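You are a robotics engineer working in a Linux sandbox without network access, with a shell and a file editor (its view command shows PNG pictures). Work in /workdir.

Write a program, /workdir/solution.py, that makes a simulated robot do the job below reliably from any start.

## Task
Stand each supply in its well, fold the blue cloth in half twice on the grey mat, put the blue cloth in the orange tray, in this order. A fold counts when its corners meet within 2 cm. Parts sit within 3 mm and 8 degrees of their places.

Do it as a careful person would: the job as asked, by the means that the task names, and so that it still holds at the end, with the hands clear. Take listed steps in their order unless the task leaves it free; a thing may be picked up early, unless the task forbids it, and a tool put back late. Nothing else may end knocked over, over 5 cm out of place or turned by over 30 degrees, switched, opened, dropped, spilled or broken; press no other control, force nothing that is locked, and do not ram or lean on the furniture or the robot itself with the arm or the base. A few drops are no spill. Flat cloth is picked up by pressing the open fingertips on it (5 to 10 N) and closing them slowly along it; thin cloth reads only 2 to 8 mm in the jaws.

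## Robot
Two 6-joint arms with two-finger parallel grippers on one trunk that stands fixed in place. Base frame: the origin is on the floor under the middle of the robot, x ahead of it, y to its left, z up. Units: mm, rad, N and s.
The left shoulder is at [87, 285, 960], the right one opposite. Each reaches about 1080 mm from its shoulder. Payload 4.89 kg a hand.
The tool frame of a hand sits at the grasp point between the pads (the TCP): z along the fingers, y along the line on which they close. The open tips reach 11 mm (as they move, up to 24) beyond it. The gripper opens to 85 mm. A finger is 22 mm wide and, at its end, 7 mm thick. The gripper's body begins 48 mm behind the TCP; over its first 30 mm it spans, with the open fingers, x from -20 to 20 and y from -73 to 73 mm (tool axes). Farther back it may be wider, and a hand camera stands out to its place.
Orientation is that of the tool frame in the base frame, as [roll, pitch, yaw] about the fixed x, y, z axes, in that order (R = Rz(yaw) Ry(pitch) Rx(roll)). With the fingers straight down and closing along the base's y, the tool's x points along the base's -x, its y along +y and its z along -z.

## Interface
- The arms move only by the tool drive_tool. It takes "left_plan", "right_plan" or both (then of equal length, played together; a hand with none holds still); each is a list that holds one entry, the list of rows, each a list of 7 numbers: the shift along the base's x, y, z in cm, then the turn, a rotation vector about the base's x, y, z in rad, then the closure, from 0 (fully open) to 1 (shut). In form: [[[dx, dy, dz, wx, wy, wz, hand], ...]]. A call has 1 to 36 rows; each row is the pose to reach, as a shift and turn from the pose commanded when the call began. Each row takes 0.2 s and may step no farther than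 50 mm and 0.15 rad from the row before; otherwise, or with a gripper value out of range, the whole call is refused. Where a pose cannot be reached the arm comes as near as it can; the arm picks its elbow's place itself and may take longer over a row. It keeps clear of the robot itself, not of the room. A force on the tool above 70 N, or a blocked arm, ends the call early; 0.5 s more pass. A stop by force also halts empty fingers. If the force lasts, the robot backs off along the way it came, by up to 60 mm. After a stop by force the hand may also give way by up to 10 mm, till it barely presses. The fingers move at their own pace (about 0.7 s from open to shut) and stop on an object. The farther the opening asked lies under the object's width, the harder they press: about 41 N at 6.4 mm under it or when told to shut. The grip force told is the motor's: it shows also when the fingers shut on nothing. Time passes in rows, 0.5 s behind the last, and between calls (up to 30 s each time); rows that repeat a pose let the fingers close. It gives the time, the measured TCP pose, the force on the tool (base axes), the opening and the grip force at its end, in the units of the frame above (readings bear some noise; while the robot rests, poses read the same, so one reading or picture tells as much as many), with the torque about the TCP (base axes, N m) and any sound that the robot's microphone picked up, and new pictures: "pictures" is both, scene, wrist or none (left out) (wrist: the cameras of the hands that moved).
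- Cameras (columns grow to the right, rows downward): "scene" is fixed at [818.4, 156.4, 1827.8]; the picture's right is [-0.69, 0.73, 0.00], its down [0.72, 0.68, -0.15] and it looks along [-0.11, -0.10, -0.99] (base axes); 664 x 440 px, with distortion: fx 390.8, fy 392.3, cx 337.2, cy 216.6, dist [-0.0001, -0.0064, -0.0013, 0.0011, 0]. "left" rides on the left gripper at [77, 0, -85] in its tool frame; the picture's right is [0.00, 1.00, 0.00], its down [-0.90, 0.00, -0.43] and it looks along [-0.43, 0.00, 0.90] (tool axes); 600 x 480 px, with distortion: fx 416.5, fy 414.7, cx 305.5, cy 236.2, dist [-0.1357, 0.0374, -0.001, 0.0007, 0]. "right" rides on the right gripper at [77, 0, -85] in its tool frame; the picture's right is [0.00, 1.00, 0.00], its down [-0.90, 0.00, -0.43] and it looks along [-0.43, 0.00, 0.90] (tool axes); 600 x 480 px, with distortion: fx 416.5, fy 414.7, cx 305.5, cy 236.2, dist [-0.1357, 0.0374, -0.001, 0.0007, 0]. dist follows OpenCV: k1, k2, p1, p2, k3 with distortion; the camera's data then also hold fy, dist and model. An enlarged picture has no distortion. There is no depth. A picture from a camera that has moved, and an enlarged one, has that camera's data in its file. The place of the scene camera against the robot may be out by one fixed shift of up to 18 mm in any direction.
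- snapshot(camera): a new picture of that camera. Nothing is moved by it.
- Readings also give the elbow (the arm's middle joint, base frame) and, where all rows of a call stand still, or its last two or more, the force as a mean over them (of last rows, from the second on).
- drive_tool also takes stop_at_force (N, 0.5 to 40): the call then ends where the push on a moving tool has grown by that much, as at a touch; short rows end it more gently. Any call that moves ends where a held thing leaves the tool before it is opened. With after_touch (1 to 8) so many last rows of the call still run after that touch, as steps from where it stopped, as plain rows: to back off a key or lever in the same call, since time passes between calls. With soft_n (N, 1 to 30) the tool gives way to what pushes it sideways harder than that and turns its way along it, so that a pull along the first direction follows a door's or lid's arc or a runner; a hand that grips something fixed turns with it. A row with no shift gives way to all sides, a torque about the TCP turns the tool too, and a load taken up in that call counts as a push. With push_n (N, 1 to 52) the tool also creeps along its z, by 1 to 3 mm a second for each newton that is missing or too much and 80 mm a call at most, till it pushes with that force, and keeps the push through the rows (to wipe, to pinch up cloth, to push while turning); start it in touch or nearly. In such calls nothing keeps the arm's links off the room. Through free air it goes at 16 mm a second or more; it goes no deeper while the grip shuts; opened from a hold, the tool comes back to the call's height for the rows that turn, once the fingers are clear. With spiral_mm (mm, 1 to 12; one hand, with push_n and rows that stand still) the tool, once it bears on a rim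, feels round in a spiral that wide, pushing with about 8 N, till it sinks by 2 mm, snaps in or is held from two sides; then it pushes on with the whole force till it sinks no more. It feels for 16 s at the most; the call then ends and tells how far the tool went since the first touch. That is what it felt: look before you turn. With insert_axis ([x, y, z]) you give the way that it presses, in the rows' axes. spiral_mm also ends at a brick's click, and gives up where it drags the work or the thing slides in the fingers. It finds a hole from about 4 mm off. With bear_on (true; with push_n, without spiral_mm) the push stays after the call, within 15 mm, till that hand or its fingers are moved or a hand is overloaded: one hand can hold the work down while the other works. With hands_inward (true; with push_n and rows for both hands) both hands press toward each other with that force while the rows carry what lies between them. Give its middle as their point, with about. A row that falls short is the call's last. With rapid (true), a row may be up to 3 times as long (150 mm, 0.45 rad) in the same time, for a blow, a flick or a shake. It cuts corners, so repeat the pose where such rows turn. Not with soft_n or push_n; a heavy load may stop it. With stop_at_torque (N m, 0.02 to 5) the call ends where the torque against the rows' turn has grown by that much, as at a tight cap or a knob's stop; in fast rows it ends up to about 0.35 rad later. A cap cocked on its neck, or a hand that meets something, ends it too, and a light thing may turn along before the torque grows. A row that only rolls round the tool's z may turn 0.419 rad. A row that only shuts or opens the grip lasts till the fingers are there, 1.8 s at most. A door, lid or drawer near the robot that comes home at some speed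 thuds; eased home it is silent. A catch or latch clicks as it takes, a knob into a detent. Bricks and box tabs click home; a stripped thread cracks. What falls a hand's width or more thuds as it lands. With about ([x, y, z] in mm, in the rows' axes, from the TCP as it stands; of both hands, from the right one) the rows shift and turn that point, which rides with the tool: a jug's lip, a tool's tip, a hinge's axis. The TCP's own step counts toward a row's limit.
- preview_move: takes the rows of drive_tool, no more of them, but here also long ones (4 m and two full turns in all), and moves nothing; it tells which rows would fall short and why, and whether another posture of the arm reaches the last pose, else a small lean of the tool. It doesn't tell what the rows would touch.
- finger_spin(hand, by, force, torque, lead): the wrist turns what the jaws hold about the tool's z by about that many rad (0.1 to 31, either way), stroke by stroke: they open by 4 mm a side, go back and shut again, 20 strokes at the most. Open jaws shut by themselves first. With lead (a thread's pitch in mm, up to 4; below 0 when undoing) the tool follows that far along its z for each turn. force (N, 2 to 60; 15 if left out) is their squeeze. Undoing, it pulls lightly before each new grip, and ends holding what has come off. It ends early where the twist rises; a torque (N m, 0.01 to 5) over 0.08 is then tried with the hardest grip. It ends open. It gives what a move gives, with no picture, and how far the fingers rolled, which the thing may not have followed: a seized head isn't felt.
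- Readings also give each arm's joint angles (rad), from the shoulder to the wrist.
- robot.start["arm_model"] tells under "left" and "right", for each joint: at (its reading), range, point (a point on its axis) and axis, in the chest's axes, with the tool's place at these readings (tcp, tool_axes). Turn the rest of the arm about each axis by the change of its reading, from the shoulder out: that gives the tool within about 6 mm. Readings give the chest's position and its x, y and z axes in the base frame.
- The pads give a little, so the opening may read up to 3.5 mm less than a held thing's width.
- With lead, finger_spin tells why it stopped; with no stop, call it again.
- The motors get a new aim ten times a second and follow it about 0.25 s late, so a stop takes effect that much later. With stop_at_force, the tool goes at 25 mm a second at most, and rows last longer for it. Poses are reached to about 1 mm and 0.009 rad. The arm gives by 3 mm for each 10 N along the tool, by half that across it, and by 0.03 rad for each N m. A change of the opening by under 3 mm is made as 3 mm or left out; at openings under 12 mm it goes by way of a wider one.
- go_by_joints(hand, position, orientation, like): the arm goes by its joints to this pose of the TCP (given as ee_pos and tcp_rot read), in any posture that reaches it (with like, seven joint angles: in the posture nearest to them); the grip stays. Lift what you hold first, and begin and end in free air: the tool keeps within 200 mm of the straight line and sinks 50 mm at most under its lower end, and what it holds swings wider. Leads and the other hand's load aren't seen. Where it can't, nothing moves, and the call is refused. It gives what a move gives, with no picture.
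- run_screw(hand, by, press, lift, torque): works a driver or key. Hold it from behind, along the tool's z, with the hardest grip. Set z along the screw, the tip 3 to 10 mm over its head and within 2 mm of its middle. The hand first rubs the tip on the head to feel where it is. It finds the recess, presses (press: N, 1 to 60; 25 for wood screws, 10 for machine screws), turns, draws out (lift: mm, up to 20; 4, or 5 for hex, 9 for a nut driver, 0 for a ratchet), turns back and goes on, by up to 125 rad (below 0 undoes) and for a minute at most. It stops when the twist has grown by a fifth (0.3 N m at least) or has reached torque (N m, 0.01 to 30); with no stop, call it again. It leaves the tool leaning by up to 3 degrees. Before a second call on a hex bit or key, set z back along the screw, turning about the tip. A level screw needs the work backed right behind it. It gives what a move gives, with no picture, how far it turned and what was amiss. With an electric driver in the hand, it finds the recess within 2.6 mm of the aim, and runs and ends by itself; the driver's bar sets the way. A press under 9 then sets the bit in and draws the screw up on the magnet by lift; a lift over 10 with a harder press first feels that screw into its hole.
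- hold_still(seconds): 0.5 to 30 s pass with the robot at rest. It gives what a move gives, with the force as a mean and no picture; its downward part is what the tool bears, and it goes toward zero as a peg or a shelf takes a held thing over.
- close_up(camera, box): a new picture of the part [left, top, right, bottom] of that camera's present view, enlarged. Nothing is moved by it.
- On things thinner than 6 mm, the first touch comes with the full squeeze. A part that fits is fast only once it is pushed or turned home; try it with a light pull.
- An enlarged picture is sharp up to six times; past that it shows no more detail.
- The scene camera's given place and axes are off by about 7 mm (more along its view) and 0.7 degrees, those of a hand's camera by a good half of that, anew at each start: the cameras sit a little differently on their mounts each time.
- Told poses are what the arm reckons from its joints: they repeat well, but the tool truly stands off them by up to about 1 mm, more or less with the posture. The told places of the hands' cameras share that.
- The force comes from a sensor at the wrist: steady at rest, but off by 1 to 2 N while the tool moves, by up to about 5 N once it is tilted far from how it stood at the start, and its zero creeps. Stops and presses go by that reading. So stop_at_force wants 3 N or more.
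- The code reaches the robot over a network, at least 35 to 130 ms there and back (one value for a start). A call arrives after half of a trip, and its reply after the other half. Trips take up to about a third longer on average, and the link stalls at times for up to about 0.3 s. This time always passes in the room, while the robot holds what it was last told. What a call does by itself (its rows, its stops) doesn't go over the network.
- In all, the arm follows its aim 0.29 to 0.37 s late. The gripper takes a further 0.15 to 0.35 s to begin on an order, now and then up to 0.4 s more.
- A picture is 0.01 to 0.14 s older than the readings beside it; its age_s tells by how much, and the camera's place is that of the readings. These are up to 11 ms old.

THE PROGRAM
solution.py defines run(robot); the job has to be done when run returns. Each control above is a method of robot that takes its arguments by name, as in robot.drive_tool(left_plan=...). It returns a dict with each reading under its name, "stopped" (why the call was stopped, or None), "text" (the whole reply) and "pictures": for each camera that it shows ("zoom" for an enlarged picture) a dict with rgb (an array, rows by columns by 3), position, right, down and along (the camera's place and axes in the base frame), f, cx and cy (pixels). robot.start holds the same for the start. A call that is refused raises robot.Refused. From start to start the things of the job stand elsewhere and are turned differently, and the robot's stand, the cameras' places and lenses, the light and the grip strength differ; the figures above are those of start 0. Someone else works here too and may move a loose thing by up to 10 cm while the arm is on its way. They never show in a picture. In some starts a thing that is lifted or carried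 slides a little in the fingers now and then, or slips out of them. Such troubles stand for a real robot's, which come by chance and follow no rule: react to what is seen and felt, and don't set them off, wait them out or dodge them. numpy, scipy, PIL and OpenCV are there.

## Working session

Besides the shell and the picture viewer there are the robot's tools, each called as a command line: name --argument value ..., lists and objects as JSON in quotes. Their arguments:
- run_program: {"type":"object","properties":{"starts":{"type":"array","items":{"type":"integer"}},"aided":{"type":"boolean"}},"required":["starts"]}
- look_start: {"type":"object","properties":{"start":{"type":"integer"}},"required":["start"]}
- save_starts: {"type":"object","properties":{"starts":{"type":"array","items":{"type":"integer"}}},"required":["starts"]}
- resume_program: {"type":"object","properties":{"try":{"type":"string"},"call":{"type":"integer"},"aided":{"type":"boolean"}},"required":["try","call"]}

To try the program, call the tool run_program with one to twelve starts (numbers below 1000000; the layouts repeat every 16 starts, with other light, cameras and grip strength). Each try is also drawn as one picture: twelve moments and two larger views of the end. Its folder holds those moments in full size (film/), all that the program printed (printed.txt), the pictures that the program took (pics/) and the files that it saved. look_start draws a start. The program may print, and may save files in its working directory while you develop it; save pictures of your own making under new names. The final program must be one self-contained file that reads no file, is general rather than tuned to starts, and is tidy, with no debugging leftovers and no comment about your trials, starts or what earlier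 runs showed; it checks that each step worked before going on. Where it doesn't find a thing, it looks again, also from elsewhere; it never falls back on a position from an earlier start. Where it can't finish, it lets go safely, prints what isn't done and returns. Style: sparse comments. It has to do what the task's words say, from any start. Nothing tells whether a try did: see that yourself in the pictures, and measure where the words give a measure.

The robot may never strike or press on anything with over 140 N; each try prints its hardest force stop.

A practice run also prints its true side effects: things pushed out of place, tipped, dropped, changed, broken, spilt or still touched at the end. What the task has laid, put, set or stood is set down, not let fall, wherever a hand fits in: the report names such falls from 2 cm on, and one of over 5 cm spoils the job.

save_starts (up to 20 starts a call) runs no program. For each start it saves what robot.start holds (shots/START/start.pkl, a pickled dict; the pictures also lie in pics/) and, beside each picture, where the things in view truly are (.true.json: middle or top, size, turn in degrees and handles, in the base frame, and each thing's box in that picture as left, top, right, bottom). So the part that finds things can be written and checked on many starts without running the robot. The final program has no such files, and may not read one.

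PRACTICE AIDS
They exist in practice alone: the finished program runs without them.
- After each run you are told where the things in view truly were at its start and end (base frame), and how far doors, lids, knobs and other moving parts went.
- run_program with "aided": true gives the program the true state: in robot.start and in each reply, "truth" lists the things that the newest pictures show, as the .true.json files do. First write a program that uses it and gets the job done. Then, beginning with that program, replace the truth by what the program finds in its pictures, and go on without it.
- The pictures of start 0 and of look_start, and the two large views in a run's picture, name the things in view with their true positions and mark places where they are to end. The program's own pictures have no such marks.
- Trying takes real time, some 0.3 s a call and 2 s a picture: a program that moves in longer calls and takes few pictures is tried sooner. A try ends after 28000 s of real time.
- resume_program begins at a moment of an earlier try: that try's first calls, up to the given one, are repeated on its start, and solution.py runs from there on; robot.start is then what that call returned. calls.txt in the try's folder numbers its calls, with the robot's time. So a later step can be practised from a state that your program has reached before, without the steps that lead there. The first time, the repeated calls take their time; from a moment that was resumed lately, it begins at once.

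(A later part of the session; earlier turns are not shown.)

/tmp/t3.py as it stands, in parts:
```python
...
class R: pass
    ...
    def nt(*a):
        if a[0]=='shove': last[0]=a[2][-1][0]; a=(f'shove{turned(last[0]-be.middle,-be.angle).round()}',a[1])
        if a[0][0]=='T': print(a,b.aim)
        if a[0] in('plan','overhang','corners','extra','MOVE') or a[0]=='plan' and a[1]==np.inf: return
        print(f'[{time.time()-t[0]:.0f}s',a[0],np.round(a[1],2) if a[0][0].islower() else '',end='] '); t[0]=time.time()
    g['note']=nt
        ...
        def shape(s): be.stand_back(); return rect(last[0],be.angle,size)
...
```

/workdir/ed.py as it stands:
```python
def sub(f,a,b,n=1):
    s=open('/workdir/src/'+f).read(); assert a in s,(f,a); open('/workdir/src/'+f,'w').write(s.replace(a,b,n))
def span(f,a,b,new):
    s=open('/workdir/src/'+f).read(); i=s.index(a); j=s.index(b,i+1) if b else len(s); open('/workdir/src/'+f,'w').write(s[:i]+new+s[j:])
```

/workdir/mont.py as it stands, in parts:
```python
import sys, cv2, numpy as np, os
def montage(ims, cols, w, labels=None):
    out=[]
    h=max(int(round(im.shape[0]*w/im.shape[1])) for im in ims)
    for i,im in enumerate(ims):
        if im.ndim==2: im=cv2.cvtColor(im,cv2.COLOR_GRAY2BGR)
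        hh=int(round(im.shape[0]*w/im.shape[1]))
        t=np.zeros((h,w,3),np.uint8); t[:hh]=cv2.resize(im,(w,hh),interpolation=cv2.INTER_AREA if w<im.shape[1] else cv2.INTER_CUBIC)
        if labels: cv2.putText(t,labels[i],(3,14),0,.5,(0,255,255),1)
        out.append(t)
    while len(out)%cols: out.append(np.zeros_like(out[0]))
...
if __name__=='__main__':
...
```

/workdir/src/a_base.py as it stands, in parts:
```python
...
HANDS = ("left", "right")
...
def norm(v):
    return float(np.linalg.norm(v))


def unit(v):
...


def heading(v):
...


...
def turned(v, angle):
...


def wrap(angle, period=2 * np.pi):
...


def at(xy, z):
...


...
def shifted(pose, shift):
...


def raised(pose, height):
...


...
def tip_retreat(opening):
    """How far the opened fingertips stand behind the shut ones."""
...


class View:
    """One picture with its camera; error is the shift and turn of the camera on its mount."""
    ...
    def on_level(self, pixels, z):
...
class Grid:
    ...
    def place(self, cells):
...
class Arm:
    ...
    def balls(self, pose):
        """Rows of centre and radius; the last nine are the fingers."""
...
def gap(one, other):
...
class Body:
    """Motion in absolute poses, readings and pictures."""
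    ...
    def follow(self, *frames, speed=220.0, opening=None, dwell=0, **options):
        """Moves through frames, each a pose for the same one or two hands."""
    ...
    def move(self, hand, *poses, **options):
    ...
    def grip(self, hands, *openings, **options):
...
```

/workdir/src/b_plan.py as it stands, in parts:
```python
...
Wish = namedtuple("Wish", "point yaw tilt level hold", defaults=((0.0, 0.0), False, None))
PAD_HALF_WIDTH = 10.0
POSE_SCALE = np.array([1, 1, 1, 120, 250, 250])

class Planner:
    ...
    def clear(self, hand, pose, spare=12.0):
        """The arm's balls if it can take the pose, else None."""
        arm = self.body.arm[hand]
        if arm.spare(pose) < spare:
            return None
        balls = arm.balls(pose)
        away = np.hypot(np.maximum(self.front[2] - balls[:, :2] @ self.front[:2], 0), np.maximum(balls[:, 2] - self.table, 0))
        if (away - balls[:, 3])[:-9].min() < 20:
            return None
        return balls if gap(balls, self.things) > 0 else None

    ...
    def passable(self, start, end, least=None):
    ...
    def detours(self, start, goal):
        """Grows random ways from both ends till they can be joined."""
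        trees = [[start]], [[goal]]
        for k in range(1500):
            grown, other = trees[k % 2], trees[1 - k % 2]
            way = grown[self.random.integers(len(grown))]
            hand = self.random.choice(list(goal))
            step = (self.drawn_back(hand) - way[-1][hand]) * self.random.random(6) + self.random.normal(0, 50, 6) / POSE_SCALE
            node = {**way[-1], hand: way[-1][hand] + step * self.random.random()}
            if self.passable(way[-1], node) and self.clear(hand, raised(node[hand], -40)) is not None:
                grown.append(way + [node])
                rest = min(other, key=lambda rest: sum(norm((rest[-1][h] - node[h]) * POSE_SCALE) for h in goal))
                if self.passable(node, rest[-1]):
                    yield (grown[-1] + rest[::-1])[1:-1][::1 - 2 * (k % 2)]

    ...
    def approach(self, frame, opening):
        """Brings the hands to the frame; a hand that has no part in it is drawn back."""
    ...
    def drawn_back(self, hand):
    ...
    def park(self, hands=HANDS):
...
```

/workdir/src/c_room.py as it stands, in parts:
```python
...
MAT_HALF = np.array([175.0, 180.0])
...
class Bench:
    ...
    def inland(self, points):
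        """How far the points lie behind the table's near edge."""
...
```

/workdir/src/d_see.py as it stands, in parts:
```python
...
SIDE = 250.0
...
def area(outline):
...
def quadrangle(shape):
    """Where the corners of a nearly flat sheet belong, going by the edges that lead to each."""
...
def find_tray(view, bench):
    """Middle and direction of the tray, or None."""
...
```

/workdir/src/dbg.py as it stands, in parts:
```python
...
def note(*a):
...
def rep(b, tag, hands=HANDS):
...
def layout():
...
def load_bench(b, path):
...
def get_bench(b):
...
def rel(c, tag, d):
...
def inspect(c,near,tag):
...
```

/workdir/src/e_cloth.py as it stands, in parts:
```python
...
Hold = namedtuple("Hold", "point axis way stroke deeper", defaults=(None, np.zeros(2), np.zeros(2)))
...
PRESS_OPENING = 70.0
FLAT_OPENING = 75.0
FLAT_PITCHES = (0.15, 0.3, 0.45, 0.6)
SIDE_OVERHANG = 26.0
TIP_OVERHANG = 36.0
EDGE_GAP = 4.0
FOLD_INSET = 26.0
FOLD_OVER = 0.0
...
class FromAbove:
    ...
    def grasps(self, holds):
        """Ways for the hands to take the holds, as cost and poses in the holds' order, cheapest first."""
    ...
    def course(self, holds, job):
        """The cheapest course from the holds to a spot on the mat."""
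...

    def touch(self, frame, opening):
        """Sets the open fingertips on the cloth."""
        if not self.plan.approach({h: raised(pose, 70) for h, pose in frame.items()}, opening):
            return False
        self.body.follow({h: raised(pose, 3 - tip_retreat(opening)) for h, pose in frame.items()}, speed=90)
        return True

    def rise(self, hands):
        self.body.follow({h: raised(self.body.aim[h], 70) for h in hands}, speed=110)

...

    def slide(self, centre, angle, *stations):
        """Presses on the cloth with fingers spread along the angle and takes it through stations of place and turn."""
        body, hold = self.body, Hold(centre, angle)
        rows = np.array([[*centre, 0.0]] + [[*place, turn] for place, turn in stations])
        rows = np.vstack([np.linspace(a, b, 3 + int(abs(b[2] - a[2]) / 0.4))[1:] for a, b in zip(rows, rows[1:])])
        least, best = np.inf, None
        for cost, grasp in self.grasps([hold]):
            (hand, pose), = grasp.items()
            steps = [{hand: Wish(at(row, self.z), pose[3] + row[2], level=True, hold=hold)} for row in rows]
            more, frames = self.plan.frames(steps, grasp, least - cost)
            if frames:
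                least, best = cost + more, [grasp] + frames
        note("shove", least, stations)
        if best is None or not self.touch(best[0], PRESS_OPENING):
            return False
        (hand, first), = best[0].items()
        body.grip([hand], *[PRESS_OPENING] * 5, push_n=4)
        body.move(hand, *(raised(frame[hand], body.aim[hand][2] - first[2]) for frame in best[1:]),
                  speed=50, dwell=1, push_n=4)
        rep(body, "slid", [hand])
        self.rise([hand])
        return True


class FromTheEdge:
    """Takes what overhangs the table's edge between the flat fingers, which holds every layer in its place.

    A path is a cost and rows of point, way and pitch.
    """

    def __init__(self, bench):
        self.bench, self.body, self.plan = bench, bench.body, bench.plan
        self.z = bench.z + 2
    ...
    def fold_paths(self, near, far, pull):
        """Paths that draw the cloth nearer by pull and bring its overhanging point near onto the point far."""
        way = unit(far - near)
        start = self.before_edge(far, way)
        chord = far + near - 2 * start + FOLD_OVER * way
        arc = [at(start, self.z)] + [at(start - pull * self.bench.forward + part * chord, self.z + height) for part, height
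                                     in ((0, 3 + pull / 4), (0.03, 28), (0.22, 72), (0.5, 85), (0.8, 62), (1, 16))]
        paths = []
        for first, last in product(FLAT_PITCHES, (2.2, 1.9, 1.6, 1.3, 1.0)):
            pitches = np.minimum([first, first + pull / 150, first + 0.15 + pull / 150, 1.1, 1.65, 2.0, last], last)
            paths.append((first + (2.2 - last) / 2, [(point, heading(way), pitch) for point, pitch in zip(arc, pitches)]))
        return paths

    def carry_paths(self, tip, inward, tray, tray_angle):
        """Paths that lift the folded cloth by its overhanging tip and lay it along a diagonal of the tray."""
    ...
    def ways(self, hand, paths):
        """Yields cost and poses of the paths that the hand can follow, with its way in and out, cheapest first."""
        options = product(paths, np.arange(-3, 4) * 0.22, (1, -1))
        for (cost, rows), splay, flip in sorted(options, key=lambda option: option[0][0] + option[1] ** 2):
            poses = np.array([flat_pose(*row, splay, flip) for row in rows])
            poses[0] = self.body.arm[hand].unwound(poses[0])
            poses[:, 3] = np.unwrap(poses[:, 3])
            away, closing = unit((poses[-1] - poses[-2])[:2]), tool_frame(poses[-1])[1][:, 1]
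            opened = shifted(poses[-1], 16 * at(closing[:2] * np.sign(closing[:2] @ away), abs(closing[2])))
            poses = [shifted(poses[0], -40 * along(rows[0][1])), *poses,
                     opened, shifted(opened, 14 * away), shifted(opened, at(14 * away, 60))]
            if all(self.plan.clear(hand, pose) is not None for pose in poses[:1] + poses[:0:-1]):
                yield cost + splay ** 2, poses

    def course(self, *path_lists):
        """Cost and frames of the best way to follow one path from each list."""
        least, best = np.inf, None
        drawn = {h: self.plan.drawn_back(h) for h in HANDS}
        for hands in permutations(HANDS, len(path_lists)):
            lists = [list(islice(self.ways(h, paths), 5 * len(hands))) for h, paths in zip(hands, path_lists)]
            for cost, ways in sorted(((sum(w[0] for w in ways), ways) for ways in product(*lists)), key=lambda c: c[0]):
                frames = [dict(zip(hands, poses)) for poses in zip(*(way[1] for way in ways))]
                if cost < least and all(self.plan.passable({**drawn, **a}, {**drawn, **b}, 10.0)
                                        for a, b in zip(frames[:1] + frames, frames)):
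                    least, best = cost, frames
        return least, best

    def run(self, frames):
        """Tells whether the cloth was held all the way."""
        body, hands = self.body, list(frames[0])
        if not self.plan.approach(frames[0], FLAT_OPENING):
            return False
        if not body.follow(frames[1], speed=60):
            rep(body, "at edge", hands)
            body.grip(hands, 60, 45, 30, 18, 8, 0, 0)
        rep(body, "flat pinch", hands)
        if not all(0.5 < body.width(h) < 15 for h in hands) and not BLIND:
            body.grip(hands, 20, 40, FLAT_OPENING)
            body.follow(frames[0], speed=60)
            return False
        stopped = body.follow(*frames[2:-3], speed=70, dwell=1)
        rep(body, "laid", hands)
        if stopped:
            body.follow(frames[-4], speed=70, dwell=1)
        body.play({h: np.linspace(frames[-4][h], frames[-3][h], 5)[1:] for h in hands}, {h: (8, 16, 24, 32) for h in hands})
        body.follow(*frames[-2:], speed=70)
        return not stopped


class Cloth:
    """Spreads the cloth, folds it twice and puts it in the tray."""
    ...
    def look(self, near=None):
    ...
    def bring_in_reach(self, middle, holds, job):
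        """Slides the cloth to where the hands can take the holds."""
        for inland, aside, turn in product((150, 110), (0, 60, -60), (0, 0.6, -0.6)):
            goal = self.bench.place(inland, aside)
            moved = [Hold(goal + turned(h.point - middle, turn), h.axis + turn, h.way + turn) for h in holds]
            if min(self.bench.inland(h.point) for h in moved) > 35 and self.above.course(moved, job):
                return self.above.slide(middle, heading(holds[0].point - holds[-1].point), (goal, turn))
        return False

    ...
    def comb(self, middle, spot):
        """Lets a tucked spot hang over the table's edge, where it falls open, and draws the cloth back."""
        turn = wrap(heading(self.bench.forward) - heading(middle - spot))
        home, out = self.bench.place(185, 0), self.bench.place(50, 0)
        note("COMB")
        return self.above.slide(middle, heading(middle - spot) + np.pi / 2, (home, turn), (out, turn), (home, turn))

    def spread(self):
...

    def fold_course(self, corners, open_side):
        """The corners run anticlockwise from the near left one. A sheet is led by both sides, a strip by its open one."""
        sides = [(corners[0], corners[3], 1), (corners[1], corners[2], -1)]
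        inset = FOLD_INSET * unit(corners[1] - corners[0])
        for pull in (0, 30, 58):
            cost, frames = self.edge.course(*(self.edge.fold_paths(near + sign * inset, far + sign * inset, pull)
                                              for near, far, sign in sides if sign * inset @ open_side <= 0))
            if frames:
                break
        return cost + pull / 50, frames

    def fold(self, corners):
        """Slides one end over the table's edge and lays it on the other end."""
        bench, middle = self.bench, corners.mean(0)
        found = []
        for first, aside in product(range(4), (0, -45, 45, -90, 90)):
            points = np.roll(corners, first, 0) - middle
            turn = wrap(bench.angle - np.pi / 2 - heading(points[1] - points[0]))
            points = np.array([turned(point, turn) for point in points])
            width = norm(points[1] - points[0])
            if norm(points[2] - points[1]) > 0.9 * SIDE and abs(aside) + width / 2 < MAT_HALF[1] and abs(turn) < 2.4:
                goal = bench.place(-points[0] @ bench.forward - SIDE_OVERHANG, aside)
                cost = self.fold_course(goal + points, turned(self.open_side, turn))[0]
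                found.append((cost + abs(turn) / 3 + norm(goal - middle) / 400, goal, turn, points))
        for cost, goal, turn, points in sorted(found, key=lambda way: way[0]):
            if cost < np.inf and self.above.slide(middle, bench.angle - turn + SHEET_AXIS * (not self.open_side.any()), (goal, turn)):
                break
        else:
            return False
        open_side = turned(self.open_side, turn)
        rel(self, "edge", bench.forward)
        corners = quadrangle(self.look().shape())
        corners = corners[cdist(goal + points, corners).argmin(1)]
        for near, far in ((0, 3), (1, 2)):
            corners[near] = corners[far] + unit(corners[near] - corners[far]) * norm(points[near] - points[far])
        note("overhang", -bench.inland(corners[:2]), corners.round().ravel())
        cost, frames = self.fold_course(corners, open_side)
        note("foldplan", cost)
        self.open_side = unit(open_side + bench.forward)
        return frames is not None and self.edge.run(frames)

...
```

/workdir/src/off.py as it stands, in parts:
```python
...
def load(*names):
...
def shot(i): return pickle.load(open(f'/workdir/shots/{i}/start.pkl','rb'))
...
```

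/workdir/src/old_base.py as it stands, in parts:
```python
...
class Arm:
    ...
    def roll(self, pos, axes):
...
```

```bash
cd /workdir && cat > /tmp/t5.py <<'E'
import sys; sys.path.insert(0,'/workdir/src')
from off import *
g=load('a_base.py','b_plan.py','c_room.py','d_see.py','e_cloth.py','dbg.py'); globals().update(g)
class R: pass
import time
for s in map(int,sys.argv[1:]):
  r=R(); r.start=shot(s); b=Body(r); be=load_bench(b,sorted(glob.glob(f'/workdir/runs/*_start{s}/bench.pkl'))[-1])
  E=FromTheEdge(be); print(s,be.middle.round())
  for half in (100,43):
   for aside,pull in ((0,0),) if s!=4 else ((55,58),(115,58),(115,30)):
    t=time.time()
    L=[list(E.ways(h,E.fold_paths(be.place(-18,aside+k*half),be.place(234,aside+k*half),pull))) for h,k in (('left',1),('right',-1))]
    B=[[[b.arm[h].balls(p) for p in w[1]] for w in l] for h,l in zip(HANDS,L)]
    res=[]
    for i,j in product(range(len(L[0])),range(len(L[1]))):
        if gap(B[0][i][1],B[1][j][1])>-20: res.append((L[0][i][0]+L[1][j][0],min(gap(x,y) for x,y in zip(B[0][i],B[1][j])),i,j))
    res.sort(); best=-99
    print(' half',half,'aside',aside,pull,len(L[0]),len(L[1]),round(time.time()-t))
    for c,gp,i,j in res:
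        if gp>best+4: best=gp; print('    cost %.2f gap %.0f'%(c,gp),i,j,L[0][i][1][1][3:].round(1),L[1][j][1][1][3:].round(1),L[0][i][1][-4][4:].round(1),L[1][j][1][-4][4:].round(1))
E
python3 /tmp/t5.py 0 3 11 4
```

```text
0 [866.   3.]
 half 100 aside 0 0 100 100 4
    cost 1.20 gap 16 0 0 [-1.6  1.4  0. ] [-1.6  1.4  0. ] [0.3 0. ] [0.3 0. ]
    cost 1.20 gap 46 0 1 [-1.6  1.4  0. ] [1.6 1.4 0. ] [0.3 0. ] [0.3 0. ]
    cost 1.25 gap 51 1 5 [1.6 1.4 0. ] [1.7 1.2 0.3] [0.3 0. ] [-0.   0.2]
    cost 1.25 gap 85 0 5 [-1.6  1.4  0. ] [1.7 1.2 0.3] [0.3 0. ] [-0.   0.2]
    cost 1.30 gap 119 4 5 [-1.7  1.2 -0.3] [1.7 1.2 0.3] [-0.  -0.2] [-0.   0.2]
    cost 1.44 gap 155 4 11 [-1.7  1.2 -0.3] [1.9 1.2 0.6] [-0.  -0.2] [-0.   0.4]
    cost 1.59 gap 176 10 11 [-1.9  1.2 -0.6] [1.9 1.2 0.6] [-0.  -0.4] [-0.   0.4]
    cost 2.07 gap 183 40 40 [-2.1  1.  -0.8] [-1.1  1.   0.8] [-0.  -0.7] [-0.   0.7]
 half 43 aside 0 0 104 96 3
    cost 1.14 gap -8 0 2 [-1.8  1.4 -0.3] [-1.2  1.3  0.6] [-0.  -0.2] [-0.   0.4]
    cost 1.14 gap -1 1 3 [ 1.4  1.4 -0.3] [2.  1.3 0.6] [-0.  -0.2] [-0.   0.4]
    cost 1.14 gap 41 0 3 [-1.8  1.4 -0.3] [2.  1.3 0.6] [-0.  -0.2] [-0.   0.4]
    cost 1.29 gap 62 4 3 [-2.   1.3 -0.6] [2.  1.3 0.6] [-0.  -0.4] [-0.   0.4]
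    cost 2.07 gap 69 50 42 [-2.1  1.  -0.8] [-1.1  1.   0.8] [-0.  -0.7] [-0.   0.7]
3 [818.  51.]
 half 100 aside 0 0 114 118 5
    cost 0.95 gap -18 0 0 [-1.4  1.4  0.3] [-1.6  1.4 -0. ] [-0.   0.2] [-0.  0.]
    cost 0.95 gap -9 0 1 [-1.4  1.4  0.3] [ 1.6  1.4 -0. ] [-0.   0.2] [-0.  0.]
    cost 1.00 gap 7 0 2 [-1.4  1.4  0.3] [-1.4  1.4  0.3] [-0.   0.2] [-0.   0.2]
    cost 1.00 gap 14 0 3 [-1.4  1.4  0.3] [1.8 1.4 0.3] [-0.   0.2] [-0.   0.2]
    cost 1.05 gap 50 2 1 [-1.6  1.3 -0. ] [ 1.6  1.4 -0. ] [-0.  0.] [-0.  0.]
    cost 1.10 gap 66 2 3 [-1.6  1.3 -0. ] [1.8 1.4 0.3] [-0.  0.] [-0.   0.2]
    cost 1.24 gap 71 19 1 [ 1.3  1.  -0.5] [ 1.6  1.4 -0. ] [-0.3 -0.4] [-0.  0.]
    cost 1.24 gap 85 18 0 [-1.9  1.  -0.5] [-1.6  1.4 -0. ] [-0.3 -0.4] [-0.  0.]
    cost 1.24 gap 120 18 1 [-1.9  1.  -0.5] [ 1.6  1.4 -0. ] [-0.3 -0.4] [-0.  0.]
    cost 1.29 gap 155 18 3 [-1.9  1.  -0.5] [1.8 1.4 0.3] [-0.3 -0.4] [-0.   0.2]
    cost 1.53 gap 176 54 3 [-2.   0.9 -0.8] [1.8 1.4 0.3] [-0.3 -0.7] [-0.   0.2]
    cost 1.92 gap 183 54 32 [-2.   0.9 -0.8] [-1.1  1.   0.8] [-0.3 -0.7] [-0.3  0.7]
 half 43 aside 0 0 110 110 3
    cost 1.09 gap 6 0 5 [-1.6  1.4 -0. ] [1.9 1.3 0.6] [-0.  0.] [-0.   0.4]
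    cost 1.29 gap 41 10 5 [-1.7  1.2 -0.3] [1.9 1.3 0.6] [-0.  -0.2] [-0.   0.4]
    cost 1.44 gap 62 20 5 [-1.9  1.  -0.5] [1.9 1.3 0.6] [-0.3 -0.4] [-0.   0.4]
    cost 1.92 gap 69 54 30 [-2.   0.9 -0.8] [-1.1  1.   0.8] [-0.3 -0.7] [-0.3  0.7]
11 [ 813. -152.]
 half 100 aside 0 0 102 96 4
    cost 1.10 gap 2 1 0 [ 1.4  1.4 -0.3] [-1.6  1.1 -0. ] [-0.  -0.2] [-0.3  0. ]
    cost 1.10 gap 40 1 1 [ 1.4  1.4 -0.3] [ 1.6  1.1 -0. ] [-0.  -0.2] [-0.3  0. ]
    cost 1.10 gap 51 0 0 [-1.8  1.4 -0.3] [-1.6  1.1 -0. ] [-0.  -0.2] [-0.3  0. ]
    cost 1.10 gap 85 0 1 [-1.8  1.4 -0.3] [ 1.6  1.1 -0. ] [-0.  -0.2] [-0.3  0. ]
    cost 1.24 gap 120 4 1 [-2.   1.3 -0.6] [ 1.6  1.1 -0. ] [-0.  -0.4] [-0.3  0. ]
    cost 1.44 gap 155 0 27 [-1.8  1.4 -0.3] [1.8 0.9 0.5] [-0.  -0.2] [-0.3  0.4]
    cost 1.53 gap 176 0 35 [-1.8  1.4 -0.3] [2.  0.9 0.8] [-0.  -0.2] [-0.3  0.7]
    cost 1.92 gap 183 26 34 [-2.1  1.1 -0.9] [-1.1  0.9  0.8] [-0.  -0.7] [-0.3  0.7]
 half 43 aside 0 0 86 100 2
    cost 1.25 gap -28 0 5 [-1.6  1.4 -0. ] [1.7 1.1 0.3] [ 0.3 -0. ] [-0.3  0.2]
    cost 1.29 gap -21 2 3 [-2.   1.3 -0.6] [ 1.4  1.2 -0.3] [-0.  -0.4] [-0.  -0.2]
    cost 1.29 gap -8 3 5 [ 1.2  1.3 -0.6] [1.7 1.1 0.3] [-0.  -0.4] [-0.3  0.2]
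    cost 1.29 gap -1 2 4 [-2.   1.3 -0.6] [-1.4  1.1  0.3] [-0.  -0.4] [-0.3  0.2]
    cost 1.29 gap 41 2 5 [-2.   1.3 -0.6] [1.7 1.1 0.3] [-0.  -0.4] [-0.3  0.2]
    cost 1.53 gap 62 18 5 [-2.1  1.1 -0.9] [1.7 1.1 0.3] [-0.  -0.7] [-0.3  0.2]
    cost 1.92 gap 69 18 42 [-2.1  1.1 -0.9] [-1.1  0.9  0.8] [-0.  -0.7] [-0.3  0.7]
4 [ 575. -577.]
 half 100 aside 55 58 0 5 0
 half 100 aside 115 58 0 10 1
 half 100 aside 115 30 0 10 1
 half 43 aside 55 58 0 10 1
 half 43 aside 115 58 0 25 1
 half 43 aside 115 30 0 45 1
```

```bash
cd /workdir && python3 - <<'E'
from ed import *
sub('e_cloth.py','(2.2, 1.9, 1.6, 1.3, 1.0))','(2.2, 1.9, 1.6, 1.3, 1.0, 0.75))')
sub('e_cloth.py','np.arange(-3, 4) * 0.22','np.arange(-5, 6) * 0.22')
E
sed -i 's/((55,58),(115,58),(115,30))/((0,66),(55,66),(55,35),(115,66),(115,35))/' /tmp/t5.py; python3 /tmp/t5.py 4; python3 mont.py 2 664 shots/4/pics/000_scene.png $(ls runs/033_start4/*.png | head -1); ls runs/033_start4 runs/033_start4/film | head -60
```

```text
4 [ 575. -577.]
 half 100 aside 0 66 16 4 1
    cost 2.45 gap -29 3 0 [ 0.6  0.8 -1.2] [ 0.3 -0.2 -1.2] [ 0.4 -0.7] [-0.8 -0.5]
 half 100 aside 55 66 24 13 1
    cost 1.91 gap -29 1 0 [ 0.8  1.  -1. ] [ 0.4  0.  -1.1] [ 0.6 -0.6] [-0.9 -0.1]
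    cost 1.91 gap -13 0 0 [-2.4  1.  -1. ] [ 0.4  0.  -1.1] [ 0.6 -0.6] [-0.9 -0.1]
    cost 1.96 gap 5 2 0 [-2.5  0.8 -1.2] [ 0.4  0.  -1.1] [ 0.4 -0.7] [-0.9 -0.1]
 half 100 aside 55 35 0 13 1
 half 100 aside 115 66 32 22 1
    cost 1.59 gap -16 1 0 [ 0.6  0.8 -1.2] [ 0.6  0.3 -1. ] [ 0.2 -0.6] [-0.7  0.1]
    cost 1.59 gap 28 0 0 [-2.5  0.8 -1.2] [ 0.6  0.3 -1. ] [ 0.2 -0.6] [-0.7  0.1]
    cost 1.72 gap 44 4 0 [-2.5  0.8 -1.2] [ 0.6  0.3 -1. ] [ 0.4 -0.7] [-0.7  0.1]
 half 100 aside 115 35 16 22 1
    cost 1.67 gap -16 1 0 [ 0.8  1.  -1. ] [ 0.6  0.3 -1. ] [ 0.6 -0.6] [-0.7  0.1]
    cost 1.67 gap 15 0 0 [-2.4  1.  -1. ] [ 0.6  0.3 -1. ] [ 0.6 -0.6] [-0.7  0.1]
    cost 1.72 gap 44 2 0 [-2.5  0.8 -1.2] [ 0.6  0.3 -1. ] [ 0.4 -0.7] [-0.7  0.1]
 half 43 aside 0 66 8 13 1
 half 43 aside 55 66 16 22 1
 half 43 aside 55 35 0 22 1
 half 43 aside 115 66 24 43 1
    cost 1.52 gap -28 0 1 [-2.4  1.  -1. ] [ 0.7  0.5 -0.9] [ 0.6 -0.6] [-0.6  0.3]
    cost 1.57 gap -16 2 1 [-2.5  0.8 -1.2] [ 0.7  0.5 -0.9] [ 0.4 -0.7] [-0.6  0.3]
 half 43 aside 115 35 0 57 1
runs/033_start4:
bench.pkl
calls.txt
film
film.png
k001_look.pkl
k002_look.pkl
k003_look.pkl
k004_look.pkl
k005_look.pkl
k006_look.pkl
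k007_look.pkl
log.txt
pics
printed.txt
solution.py

runs/033_start4/film:
00_0s.png
01_7s.png
02_19s.png
03_41s.png
04_64s.png
05_75s.png
06_81s.png
07_106s.png
08_121s.png
09_147s.png
10_164s.png
11_181s.png
```

```bash
cd /workdir && cat > /tmp/t6.py <<'E'
import sys; sys.path.insert(0,'/workdir/src')
from off import *
g=load('a_base.py','b_plan.py','c_room.py','d_see.py','e_cloth.py','dbg.py'); globals().update(g)
class R: pass
s=4
r=R(); r.start=shot(s); b=Body(r); be=load_bench(b,sorted(glob.glob(f'/workdir/runs/*_start{s}/bench.pkl'))[-1])
E=FromTheEdge(be)
for half,aside,pull in ((105,55,66),(105,55,50),(105,70,66),(105,70,50)):
    L=[list(E.ways(h,E.fold_paths(be.place(-18,aside+k*half),be.place(234,aside+k*half),pull))) for h,k in (('left',1),('right',-1))]
    B=[[[b.arm[h].balls(p) for p in w[1]] for w in l] for h,l in zip(HANDS,L)]
    res=sorted([(-min(gap(x,y) for x,y in zip(B[0][i],B[1][j])),i,j) for i,j in product(range(len(L[0])),range(len(L[1])))])
    print(aside,pull,len(L[0]),len(L[1]))
    for _,i,j in res[:2]:
        print('  ',i,j,round(L[0][i][0]+L[1][j][0],2),[(round(gap(x,y)),*(int(k)//9 for k in np.unravel_index((cdist(x[:,:3],y[:,:3])-x[:,3:]-y[:,3]).argmin(),(81,81)))) for x,y in zip(B[0][i],B[1][j])])
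        print('  ',L[0][i][1][[1,2,-4]].round(1).tolist(),L[1][j][1][[1,2,-4]].round(1).tolist())
print(B[1][j][2][::9].round())
E
python3 /tmp/t6.py; python3 mont.py 2 700 shots/4/pics/000_scene.png runs/033_start4/film/00_0s.png
```

```text
55 66 24 9
   2 0 1.96 [(23, 6, 5), (23, 6, 5), (23, 6, 5), (23, 6, 5), (10, 6, 5), (52, 7, 6), (69, 7, 6), (81, 8, 6), (81, 8, 6), (81, 8, 6), (81, 8, 6)]Traceback (most recent call last):
  File "/tmp/t6.py", line 15, in <module>
    print('  ',L[0][i][1][[1,2,-4]].round(1).tolist(),L[1][j][1][[1,2,-4]].round(1).tolist())
               ~~~~~~~~~~^^^^^^^^^^
TypeError: list indices must be integers or slices, not list
```

View /workdir/view/m.png

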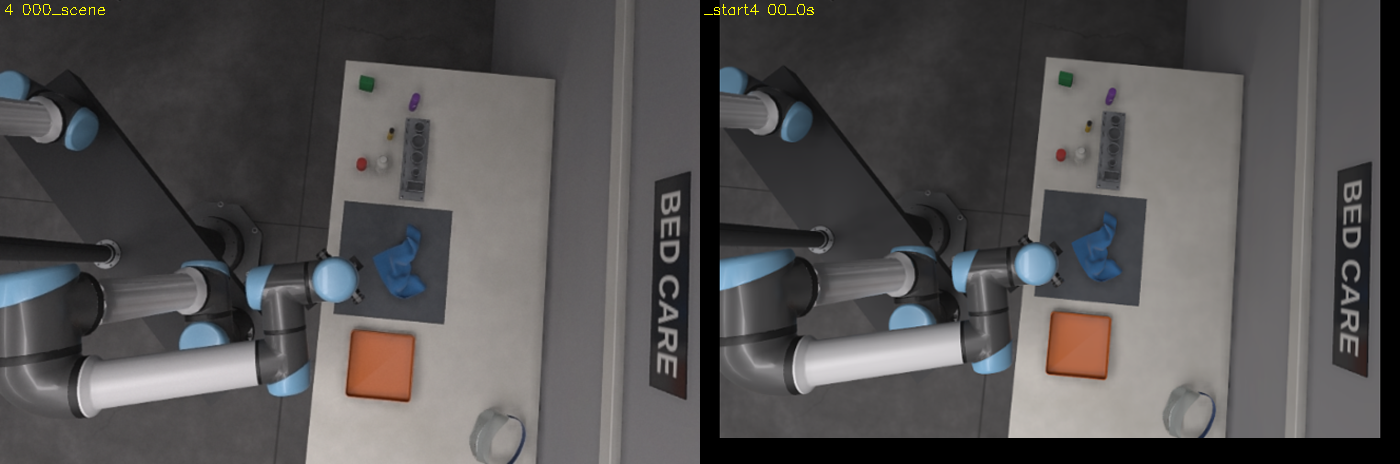

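```bash
cd /workdir && grep -n -A16 "def pat" src/old4_e_cloth.py; python3 - <<'E'
import sys; sys.path.insert(0,'/workdir/src')
from off import *
g=load('a_base.py'); globals().update(g)
v=View(shot(4)['pictures']['scene'],'scene'); k=664/700
for z in (800,780,0): print(z,v.on_level(np.array([[72,68],[200,222],[245,280],[10,145],[110,268],[108,253],[215,240]])*k,z).round().tolist())
E
```

```text
314:    def pat(self, point, inward, z):
315-        """Presses down the tips at a corner, coming over them from the inside."""
316-        body = self.body
317-        hold = Hold(point + 8 * inward, heading(inward) + np.pi / 2, None, -25 * inward)
318-        for _, frame in sorted(self.grasps([hold], RIDGE), key=lambda grasp: grasp[0]):
319-            (hand, pose), = frame.items()
320-            pose = raised(pose, z - self.z)
321-            if self.plan.approach({hand: shifted(pose, at(25 * inward, 70))}, 12):
322-                body.move(hand, shifted(pose, at(25 * inward, 28)), raised(pose, 9), speed=70)
323-                body.grip([hand], *[12] * 8, push_n=8)
324-                rep(body, "pat", [hand])
325-                body.move(hand, raised(body.aim[hand], 70), speed=100)
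326-                return
327-
328-    def tug(self, ends, amount):
329-        """Presses on two corners and draws them apart."""
330-        body, way = self.body, unit(ends[1] - ends[0])
800 [[155.0, 564.0], [178.0, -93.0], [179.0, -322.0], [-146.0, 482.0], [-123.0, -32.0], [-101.0, 9.0], [181.0, -167.0]]
780 [[150.0, 581.0], [174.0, -87.0], [174.0, -319.0], [-156.0, 498.0], [-132.0, -25.0], [-110.0, 17.0], [176.0, -162.0]]
0 [[-47.0, 1250.0], [-8.0, 170.0], [-7.0, -206.0], [-540.0, 1115.0], [-502.0, 270.0], [-466.0, 337.0], [-4.0, 49.0]]
```

```bash
cd /workdir && cp src/e_cloth.py src/old5_e_cloth.py && python3 - <<'E'
from ed import *
sub('b_plan.py','''        if (away - balls[:, 3])[:-9].min() < 20:
            return None
''','''        trunk = np.linalg.norm(np.maximum((balls[:, :3] - arm.base)[:, ::2] - TRUNK_CORNER, 0), axis=1)
        if (np.minimum(away, trunk) - balls[:, 3])[:-9].min() < 20:
            return None
''')
sub('b_plan.py','''POSE_SCALE =''','''TRUNK_CORNER = np.array([105.0, -160.0])
POSE_SCALE =''')
sub('b_plan.py','''        body = self.body
        for _ in range(3):
''','''        body = self.body
        if not self.passable(goal, goal, 6.0):
            note("TRAVEL TROUBLE goal", goal)
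            return False
        for _ in range(3):
''')
sub('b_plan.py','range(1500)','range(600)')
f='e_cloth.py'
sub(f,'SIDE_OVERHANG = 26.0','SIDE_OVERHANG = 19.0')
sub(f,'EDGE_GAP = 4.0','EDGE_GAP = 3.0')
sub(f,'FOLD_INSET = 26.0','FOLD_INSET = 20.0')
span(f,'    def touch(','    def rise(','''    def hover(self, frame, opening):
        """Brings the hands over the frame."""
        return any(self.plan.approach({h: raised(pose, height) for h, pose in frame.items()}, opening) for height in (70, 40))

    def touch(self, frame, opening):
        """Sets the open fingertips on the cloth."""
        if not self.hover(frame, opening):
            return False
        self.body.follow({h: raised(pose, 3 - tip_retreat(opening)) for h, pose in frame.items()}, speed=90)
        return True

''')
span(f,'    def slide(','class FromTheEdge','''    def slide(self, holds, *stations):
        """Presses on the holds and takes their middle through stations of place and turn."""
        body, centre = self.body, np.mean([hold.point for hold in holds], 0)
        rows = np.array([[*centre, 0.0]] + [[*place, turn] for place, turn in stations])
        rows = np.vstack([np.linspace(a, b, 3 + int(abs(b[2] - a[2]) / 0.2))[1:] for a, b in zip(rows, rows[1:])])
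        least, best = np.inf, None
        for cost, grasp in self.grasps(holds):
            steps = [{h: Wish(at(row[:2] + turned(hold.point - centre, row[2]), self.z), pose[3] + row[2], level=True, hold=hold)
                      for (h, pose), hold in zip(grasp.items(), holds)} for row in rows]
            more, frames = self.plan.frames(steps, grasp, least - cost)
            if frames:
                least, best = cost + more, [grasp] + frames
        note("shove", least, len(holds), stations)
        if best is None or not self.touch(best[0], PRESS_OPENING):
            return False
        body.grip(best[0], *[PRESS_OPENING] * 5, push_n=4)
        sunk = {h: body.aim[h][2] - pose[2] for h, pose in best[0].items()}
        body.follow(*({h: raised(frame[h], sunk[h]) for h in sunk} for frame in best[1:]), speed=50, dwell=1, push_n=4)
        rep(body, "slid", sunk)
        self.rise(sunk)
        return True

    def pat(self, tip, inward, z):
        """Presses down the layers at a corner, coming over them from the inside."""
        body, inward = self.body, unit(inward)
        for axis in heading(inward) + np.array([0.5, 0.25, 0.75]) * np.pi:
            for _, frame in self.grasps([Hold(tip + 12 * inward, axis, stroke=-25 * inward)]):
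                (hand, pose), = frame.items()
                pose = raised(pose, z - self.z)
                if self.hover({hand: shifted(pose, 25 * inward)}, PAT_OPENING):
                    body.move(hand, shifted(pose, at(25 * inward, 30)), raised(pose, 12), speed=70)
                    body.grip([hand], *[PAT_OPENING] * 8, push_n=8)
                    rep(body, "pat", [hand])
                    return self.rise([hand])


''')
sub(f,'FLAT_OPENING = 75.0','PAT_OPENING = 12.0\nFLAT_OPENING = 75.0')
span(f,'    def course(self, *path_lists)','    def run(self','''    def course(self, *path_lists):
        """Cost and frames of the best way to follow one path from each list."""
        drawn = {h: self.plan.drawn_back(h) for h in HANDS}
        found = []
        for hands in combinations(HANDS, len(path_lists)):
            lists = [[(cost, poses, [self.body.arm[h].balls(pose) for pose in poses[1:-3:2]])
                      for cost, poses in islice(self.ways(h, paths), 5 ** len(hands))] for h, paths in zip(hands, path_lists)]
            for costs, poses, balls in (zip(*ways) for ways in product(*lists)):
                room = min(map(gap, *balls)) if len(hands) == 2 else np.inf
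                if room > 8:
                    found.append((sum(costs) + max(40 - room, 0) / 25, [dict(zip(hands, row)) for row in zip(*poses)]))
        for cost, frames in sorted(found, key=lambda way: way[0])[:40]:
            if all(self.plan.passable({**drawn, **a}, {**drawn, **b}, 6.0) for a, b in zip(frames[:1] + frames, frames)):
                return cost, frames
        return np.inf, None

''')
sub(f,'''                return self.above.slide(middle, heading(holds[0].point - holds[-1].point), (goal, turn))''','''                return self.above.slide([Hold(middle, heading(holds[0].point - holds[-1].point))], (goal, turn))''')
sub(f,'''        return self.above.slide(middle, heading(middle - spot) + np.pi / 2, (home, turn), (out, turn), (home, turn))''','''        return self.above.slide([Hold(middle, heading(middle - spot) + np.pi / 2)],
                                (home, turn), (out, turn), (home, turn), (home, turn - np.pi / 4 * np.sign(turn)))''')
span(f,'    def fold_course(',None,'''    def fold_course(self, corners, open_side):
        """The corners run anticlockwise from the near left one. If need be, a strip is led by its open side alone."""
        inset = FOLD_INSET * unit(corners[1] - corners[0])
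        both = [corners[[0, 3]] + inset, corners[[1, 2]] - inset]
        alone = [corners[[1, 2]] - 2 * inset] if inset @ open_side > 0 else [corners[[0, 3]] + 2 * inset]
        for sides, pull in product([both] + [alone] * int(open_side.any()), (0, 35, 66)):
            cost, frames = self.edge.course(*(self.edge.fold_paths(near, far, pull) for near, far in sides))
            if frames:
                return cost + pull / 50 + 3 * (sides is alone), frames
        return np.inf, None

    def at_edge(self, corners, aside):
        """The turn and the new corners that let the first side overhang the table's edge."""
        points = corners - corners.mean(0)
        turn = wrap(self.bench.angle - np.pi / 2 - heading(points[1] - points[0]))
        points = np.array([turned(point, turn) for point in points])
        return turn, points + self.bench.place(-points[0] @ self.bench.forward - SIDE_OVERHANG, aside)

    def shove(self, corners, goal, turn):
        """Slides the flat cloth's middle to the goal; an open sheet with both hands if they can."""
        middle, sides = corners.mean(0), [corners[1] - corners[0], corners[2] - corners[1]]
        options = [[Hold(middle + sign * 0.35 * side, heading(side) + np.pi / 2) for sign in (1, -1)]
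                   for side in sides if area(corners) > 0.75 * SIDE ** 2]
        return any(self.above.slide(holds, (goal, turn)) for holds in options + [[Hold(middle, heading(sides[1]))]])

    def fold(self, corners):
        """Slides one end over the table's edge and lays it on the other end."""
        bench = self.bench
        found, costs = [], {}
        for first, aside in product(range(4), (0, -55, 55, -110, 110)):
            points = np.roll(corners, first, 0)
            turn, goal = self.at_edge(points, aside)
            if norm(points[2] - points[1]) > 0.9 * SIDE and abs(aside) + norm(points[1] - points[0]) / 2 < MAT_HALF[1] + 5:
                if aside not in costs:
                    costs[aside] = self.fold_course(goal, turned(self.open_side, turn))[0]
                found.append((costs[aside] + abs(turn) / 3 + norm((goal - points).mean(0)) / 400, points, aside))
        cost, corners, aside = min(found, key=lambda way: way[0])
        note("costs", costs)
        for tries in range(4):
            turn, goal = self.at_edge(corners, aside)
            if tries and abs(bench.inland(corners[:2]) + SIDE_OVERHANG).max() < 2.5 + tries:
                break
            if not self.shove(corners, goal.mean(0), turn):
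                return False
            self.open_side = turned(self.open_side, turn)
            rel(self, "edge", bench.forward)
            corners = quadrangle(self.look().shape())
            corners = corners[cdist(goal, corners).argmin(1)]
            note("seen overhang", -bench.inland(corners[:2]))
            for near, far in ((0, 3), (1, 2)):
                corners[near] = corners[far] + unit(corners[near] - corners[far]) * norm(goal[near] - goal[far])
            note("overhang", -bench.inland(corners[:2]), corners.round().ravel())
        cost, frames = self.fold_course(corners, self.open_side)
        note("foldplan", cost)
        self.open_side = unit(self.open_side + bench.forward)
        return frames is not None and self.edge.run(frames)

    def flatten(self, corners, z):
        middle = corners.mean(0)
        for corner in corners:
            if (corner - middle) @ self.open_side > 45:
                self.above.pat(corner, middle - corner, z)

    def stow(self, corners):
        bench, middle = self.bench, corners.mean(0)
        self.plan.park()
        tray = find_tray(self.body.look("scene"), bench)
        inward = middle - corners[(corners @ self.open_side).argmax()]
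        found = []
        for swing, aside in product((0, -0.25, 0.25), (0, -45, 45, -90, 90)):
            way = turned(bench.forward, swing)
            tip = bench.place(0, aside) - TIP_OVERHANG * way
            goal, turn = tip + norm(inward) * way, wrap(heading(way) - heading(inward))
            cost = self.edge.course(self.edge.carry_paths(tip, way, *tray))[0]
            found.append((cost + abs(turn) / 6 + abs(swing) / 2 + norm(goal - middle) / 400, goal, turn, tip, way))
        for cost, goal, turn, tip, way in sorted(found, key=lambda way: way[0]):
            if cost < np.inf and self.above.slide([Hold(middle, heading(inward) + np.pi / 2)], (goal, turn)):
                break
        else:
            return False
        rel(self, "edge", bench.forward)
        self.look()
        cost, frames = self.edge.course(self.edge.carry_paths(tip, way, *tray))
        note("carryplan", cost, tip)
        self.open_side = unit(next(iter(frames[-1].values()))[:2] - tray[0])
        self.edge.run(frames)
        return tray[0]
''')
E
cat > src/exp.py <<'E'

QUICK=True
MAXT=10
BLIND=True
def run(robot):
    b = Body(robot)
    be = get_bench(b)
    be.plan.things=np.array([[*be.middle+turned([30,y],be.angle),790,45] for y in (230,280,330,380,430)])
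    c = Cloth(be); k=layout()
    q=c.spread()
    if not c.fold(q): return
    sh=c.look().shape(); rel(c,'F1',be.forward)
    if sh.sides[1]>150: return
    c.flatten(quadrangle(sh),c.z); rel(c,'P1',be.forward)
    if not c.fold(quadrangle(sh)): return
    sh=c.look().shape(); rel(c,'F2',be.forward)
    c.flatten(quadrangle(sh),c.z+3); rel(c,'P2',be.forward)
    tray=c.stow(quadrangle(sh)); be.plan.park(); rel(c,'TRAY',c.open_side)
    sh=inspect(c,tray,'tray')
    c.flatten(quadrangle(sh),c.z+5); rel(c,'P3',c.open_side); be.plan.park()
E
sed -i "s/if a\[0\]=='shove': last\[0\]=a\[2\]\[-1\]\[0\]; a=(f'shove/if a[0]=='shove': last[0]=a[3][-1][0]; a=(f'shove{a[2]}/; s/'overhang','corners'/'overhang','seen overhang','corners'/; s/np.round(a\[1\],2) if a\[0\]\[0\].islower() else ''/{k:round(float(v),2) for k,v in a[1].items()} if a[0]=='costs' else np.round(a[1],2) if a[0][0].islower() else ''/" /tmp/t3.py
(python3 /tmp/t3.py 0 4 9 > /tmp/o1 2>&1 & python3 /tmp/t3.py 3 5 11 13 > /tmp/o2 2>&1; wait; cat /tmp/o1 /tmp/o2)
```

```text
start 0 [866.   3.] [4s costs {0: 0.9, -55: 1.1, 55: 1.0}] [0s shove2[-108.   -0.] 0.0] [0s foldplan 0.9] [2s costs {0: 1.14, -55: 1.14, 55: 1.29, -110: 1.34, 110: 1.44}] [0s shove1[-108.    0.] 0.0] [0s foldplan 1.14] [6s shove1[-162.    0.] 0.0] [0s carryplan 0.76] 
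start 4 [ 575. -577.] [10s shove1[-65.  -0.] 0.0] [7s costs {0: inf, -55: inf, 55: 3.29}] [0s shove2[-108.   55.] inf] [0s shove2[-108.   55.] inf] [0s shove1[-108.   55.] 0.0] [2s foldplan 3.29] [17s costs {0: 3.79, -55: 3.79, 55: 3.65, -110: 4.04, 110: 3.6}] [0s shove1[-108.   55.] 0.0] [3s foldplan 3.65] [8s shove1[-164.   77.] 0.0] [0s carryplan 1.14] 
start 9 [861. -47.] [2s costs {0: 1.0, -55: 1.14, 55: 0.9}] [0s shove2[-108.   55.] 0.0] [0s foldplan 0.9] [2s costs {0: 1.14, -55: 1.34, 55: 1.14, -110: 1.59, 110: 1.29}] [0s shove1[-108.   55.] 0.0] [0s foldplan 1.14] [5s shove1[-162.   45.] 0.0] [0s carryplan 0.76] 
start 3 [818.  51.] [3s costs {0: 1.0, -55: 0.9, 55: 1.15}] [0s shove2[-108.  -55.] 0.0] [0s foldplan 0.9] [2s costs {0: 1.29, -55: 1.29, 55: 1.44, -110: 1.29, 110: 1.44}] [0s shove1[-108.  -55.] 0.0] [0s foldplan 1.29] [5s shove1[-162.  -45.] 0.0] [0s carryplan 0.76] 
start 5 [862.   2.] [2s shove1[-65.   0.] 0.51] [1s costs {0: 0.9, -55: 1.0, 55: 1.0}] [0s shove2[-108.   -0.] 0.0] [0s foldplan 0.9] [2s costs {0: 1.14, -55: 1.29, 55: 1.29, -110: 1.44, 110: 1.44}] [0s shove1[-108.    0.] 0.0] [0s foldplan 1.14] [5s shove1[-162.   -0.] 0.0] [0s carryplan 0.76] 
start 11 [ 813. -152.] [2s costs {0: 1.1, -55: 1.25, 55: 1.1}] [0s shove2[-108.    0.] 0.0] [0s foldplan 1.1] [2s costs {0: 1.29, -55: 1.49, 55: 1.29, -110: 1.59, 110: 1.29}] [0s shove1[-108.    0.] 0.0] [0s foldplan 1.29] [5s shove1[-162.   45.] 0.0] [0s carryplan 0.76] 
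start 13 [818.   3.] [3s costs {0: 0.9, -55: 1.05, 55: 1.0}] [0s shove2[-108.    0.] 0.0] [0s foldplan 0.9] [2s costs {0: 1.29, -55: 1.29, 55: 1.29, -110: 1.29, 110: 1.44}] [0s shove1[-108.    0.] 0.0] [0s foldplan 1.29] [6s shove1[-162.   -0.] 0.0] [0s carryplan 0.76] 
```

```bash
cd /workdir && ./build.sh a_base.py b_plan.py c_room.py d_see.py e_cloth.py dbg.py exp.py logwrap.py
```

```text
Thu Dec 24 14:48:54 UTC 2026
```

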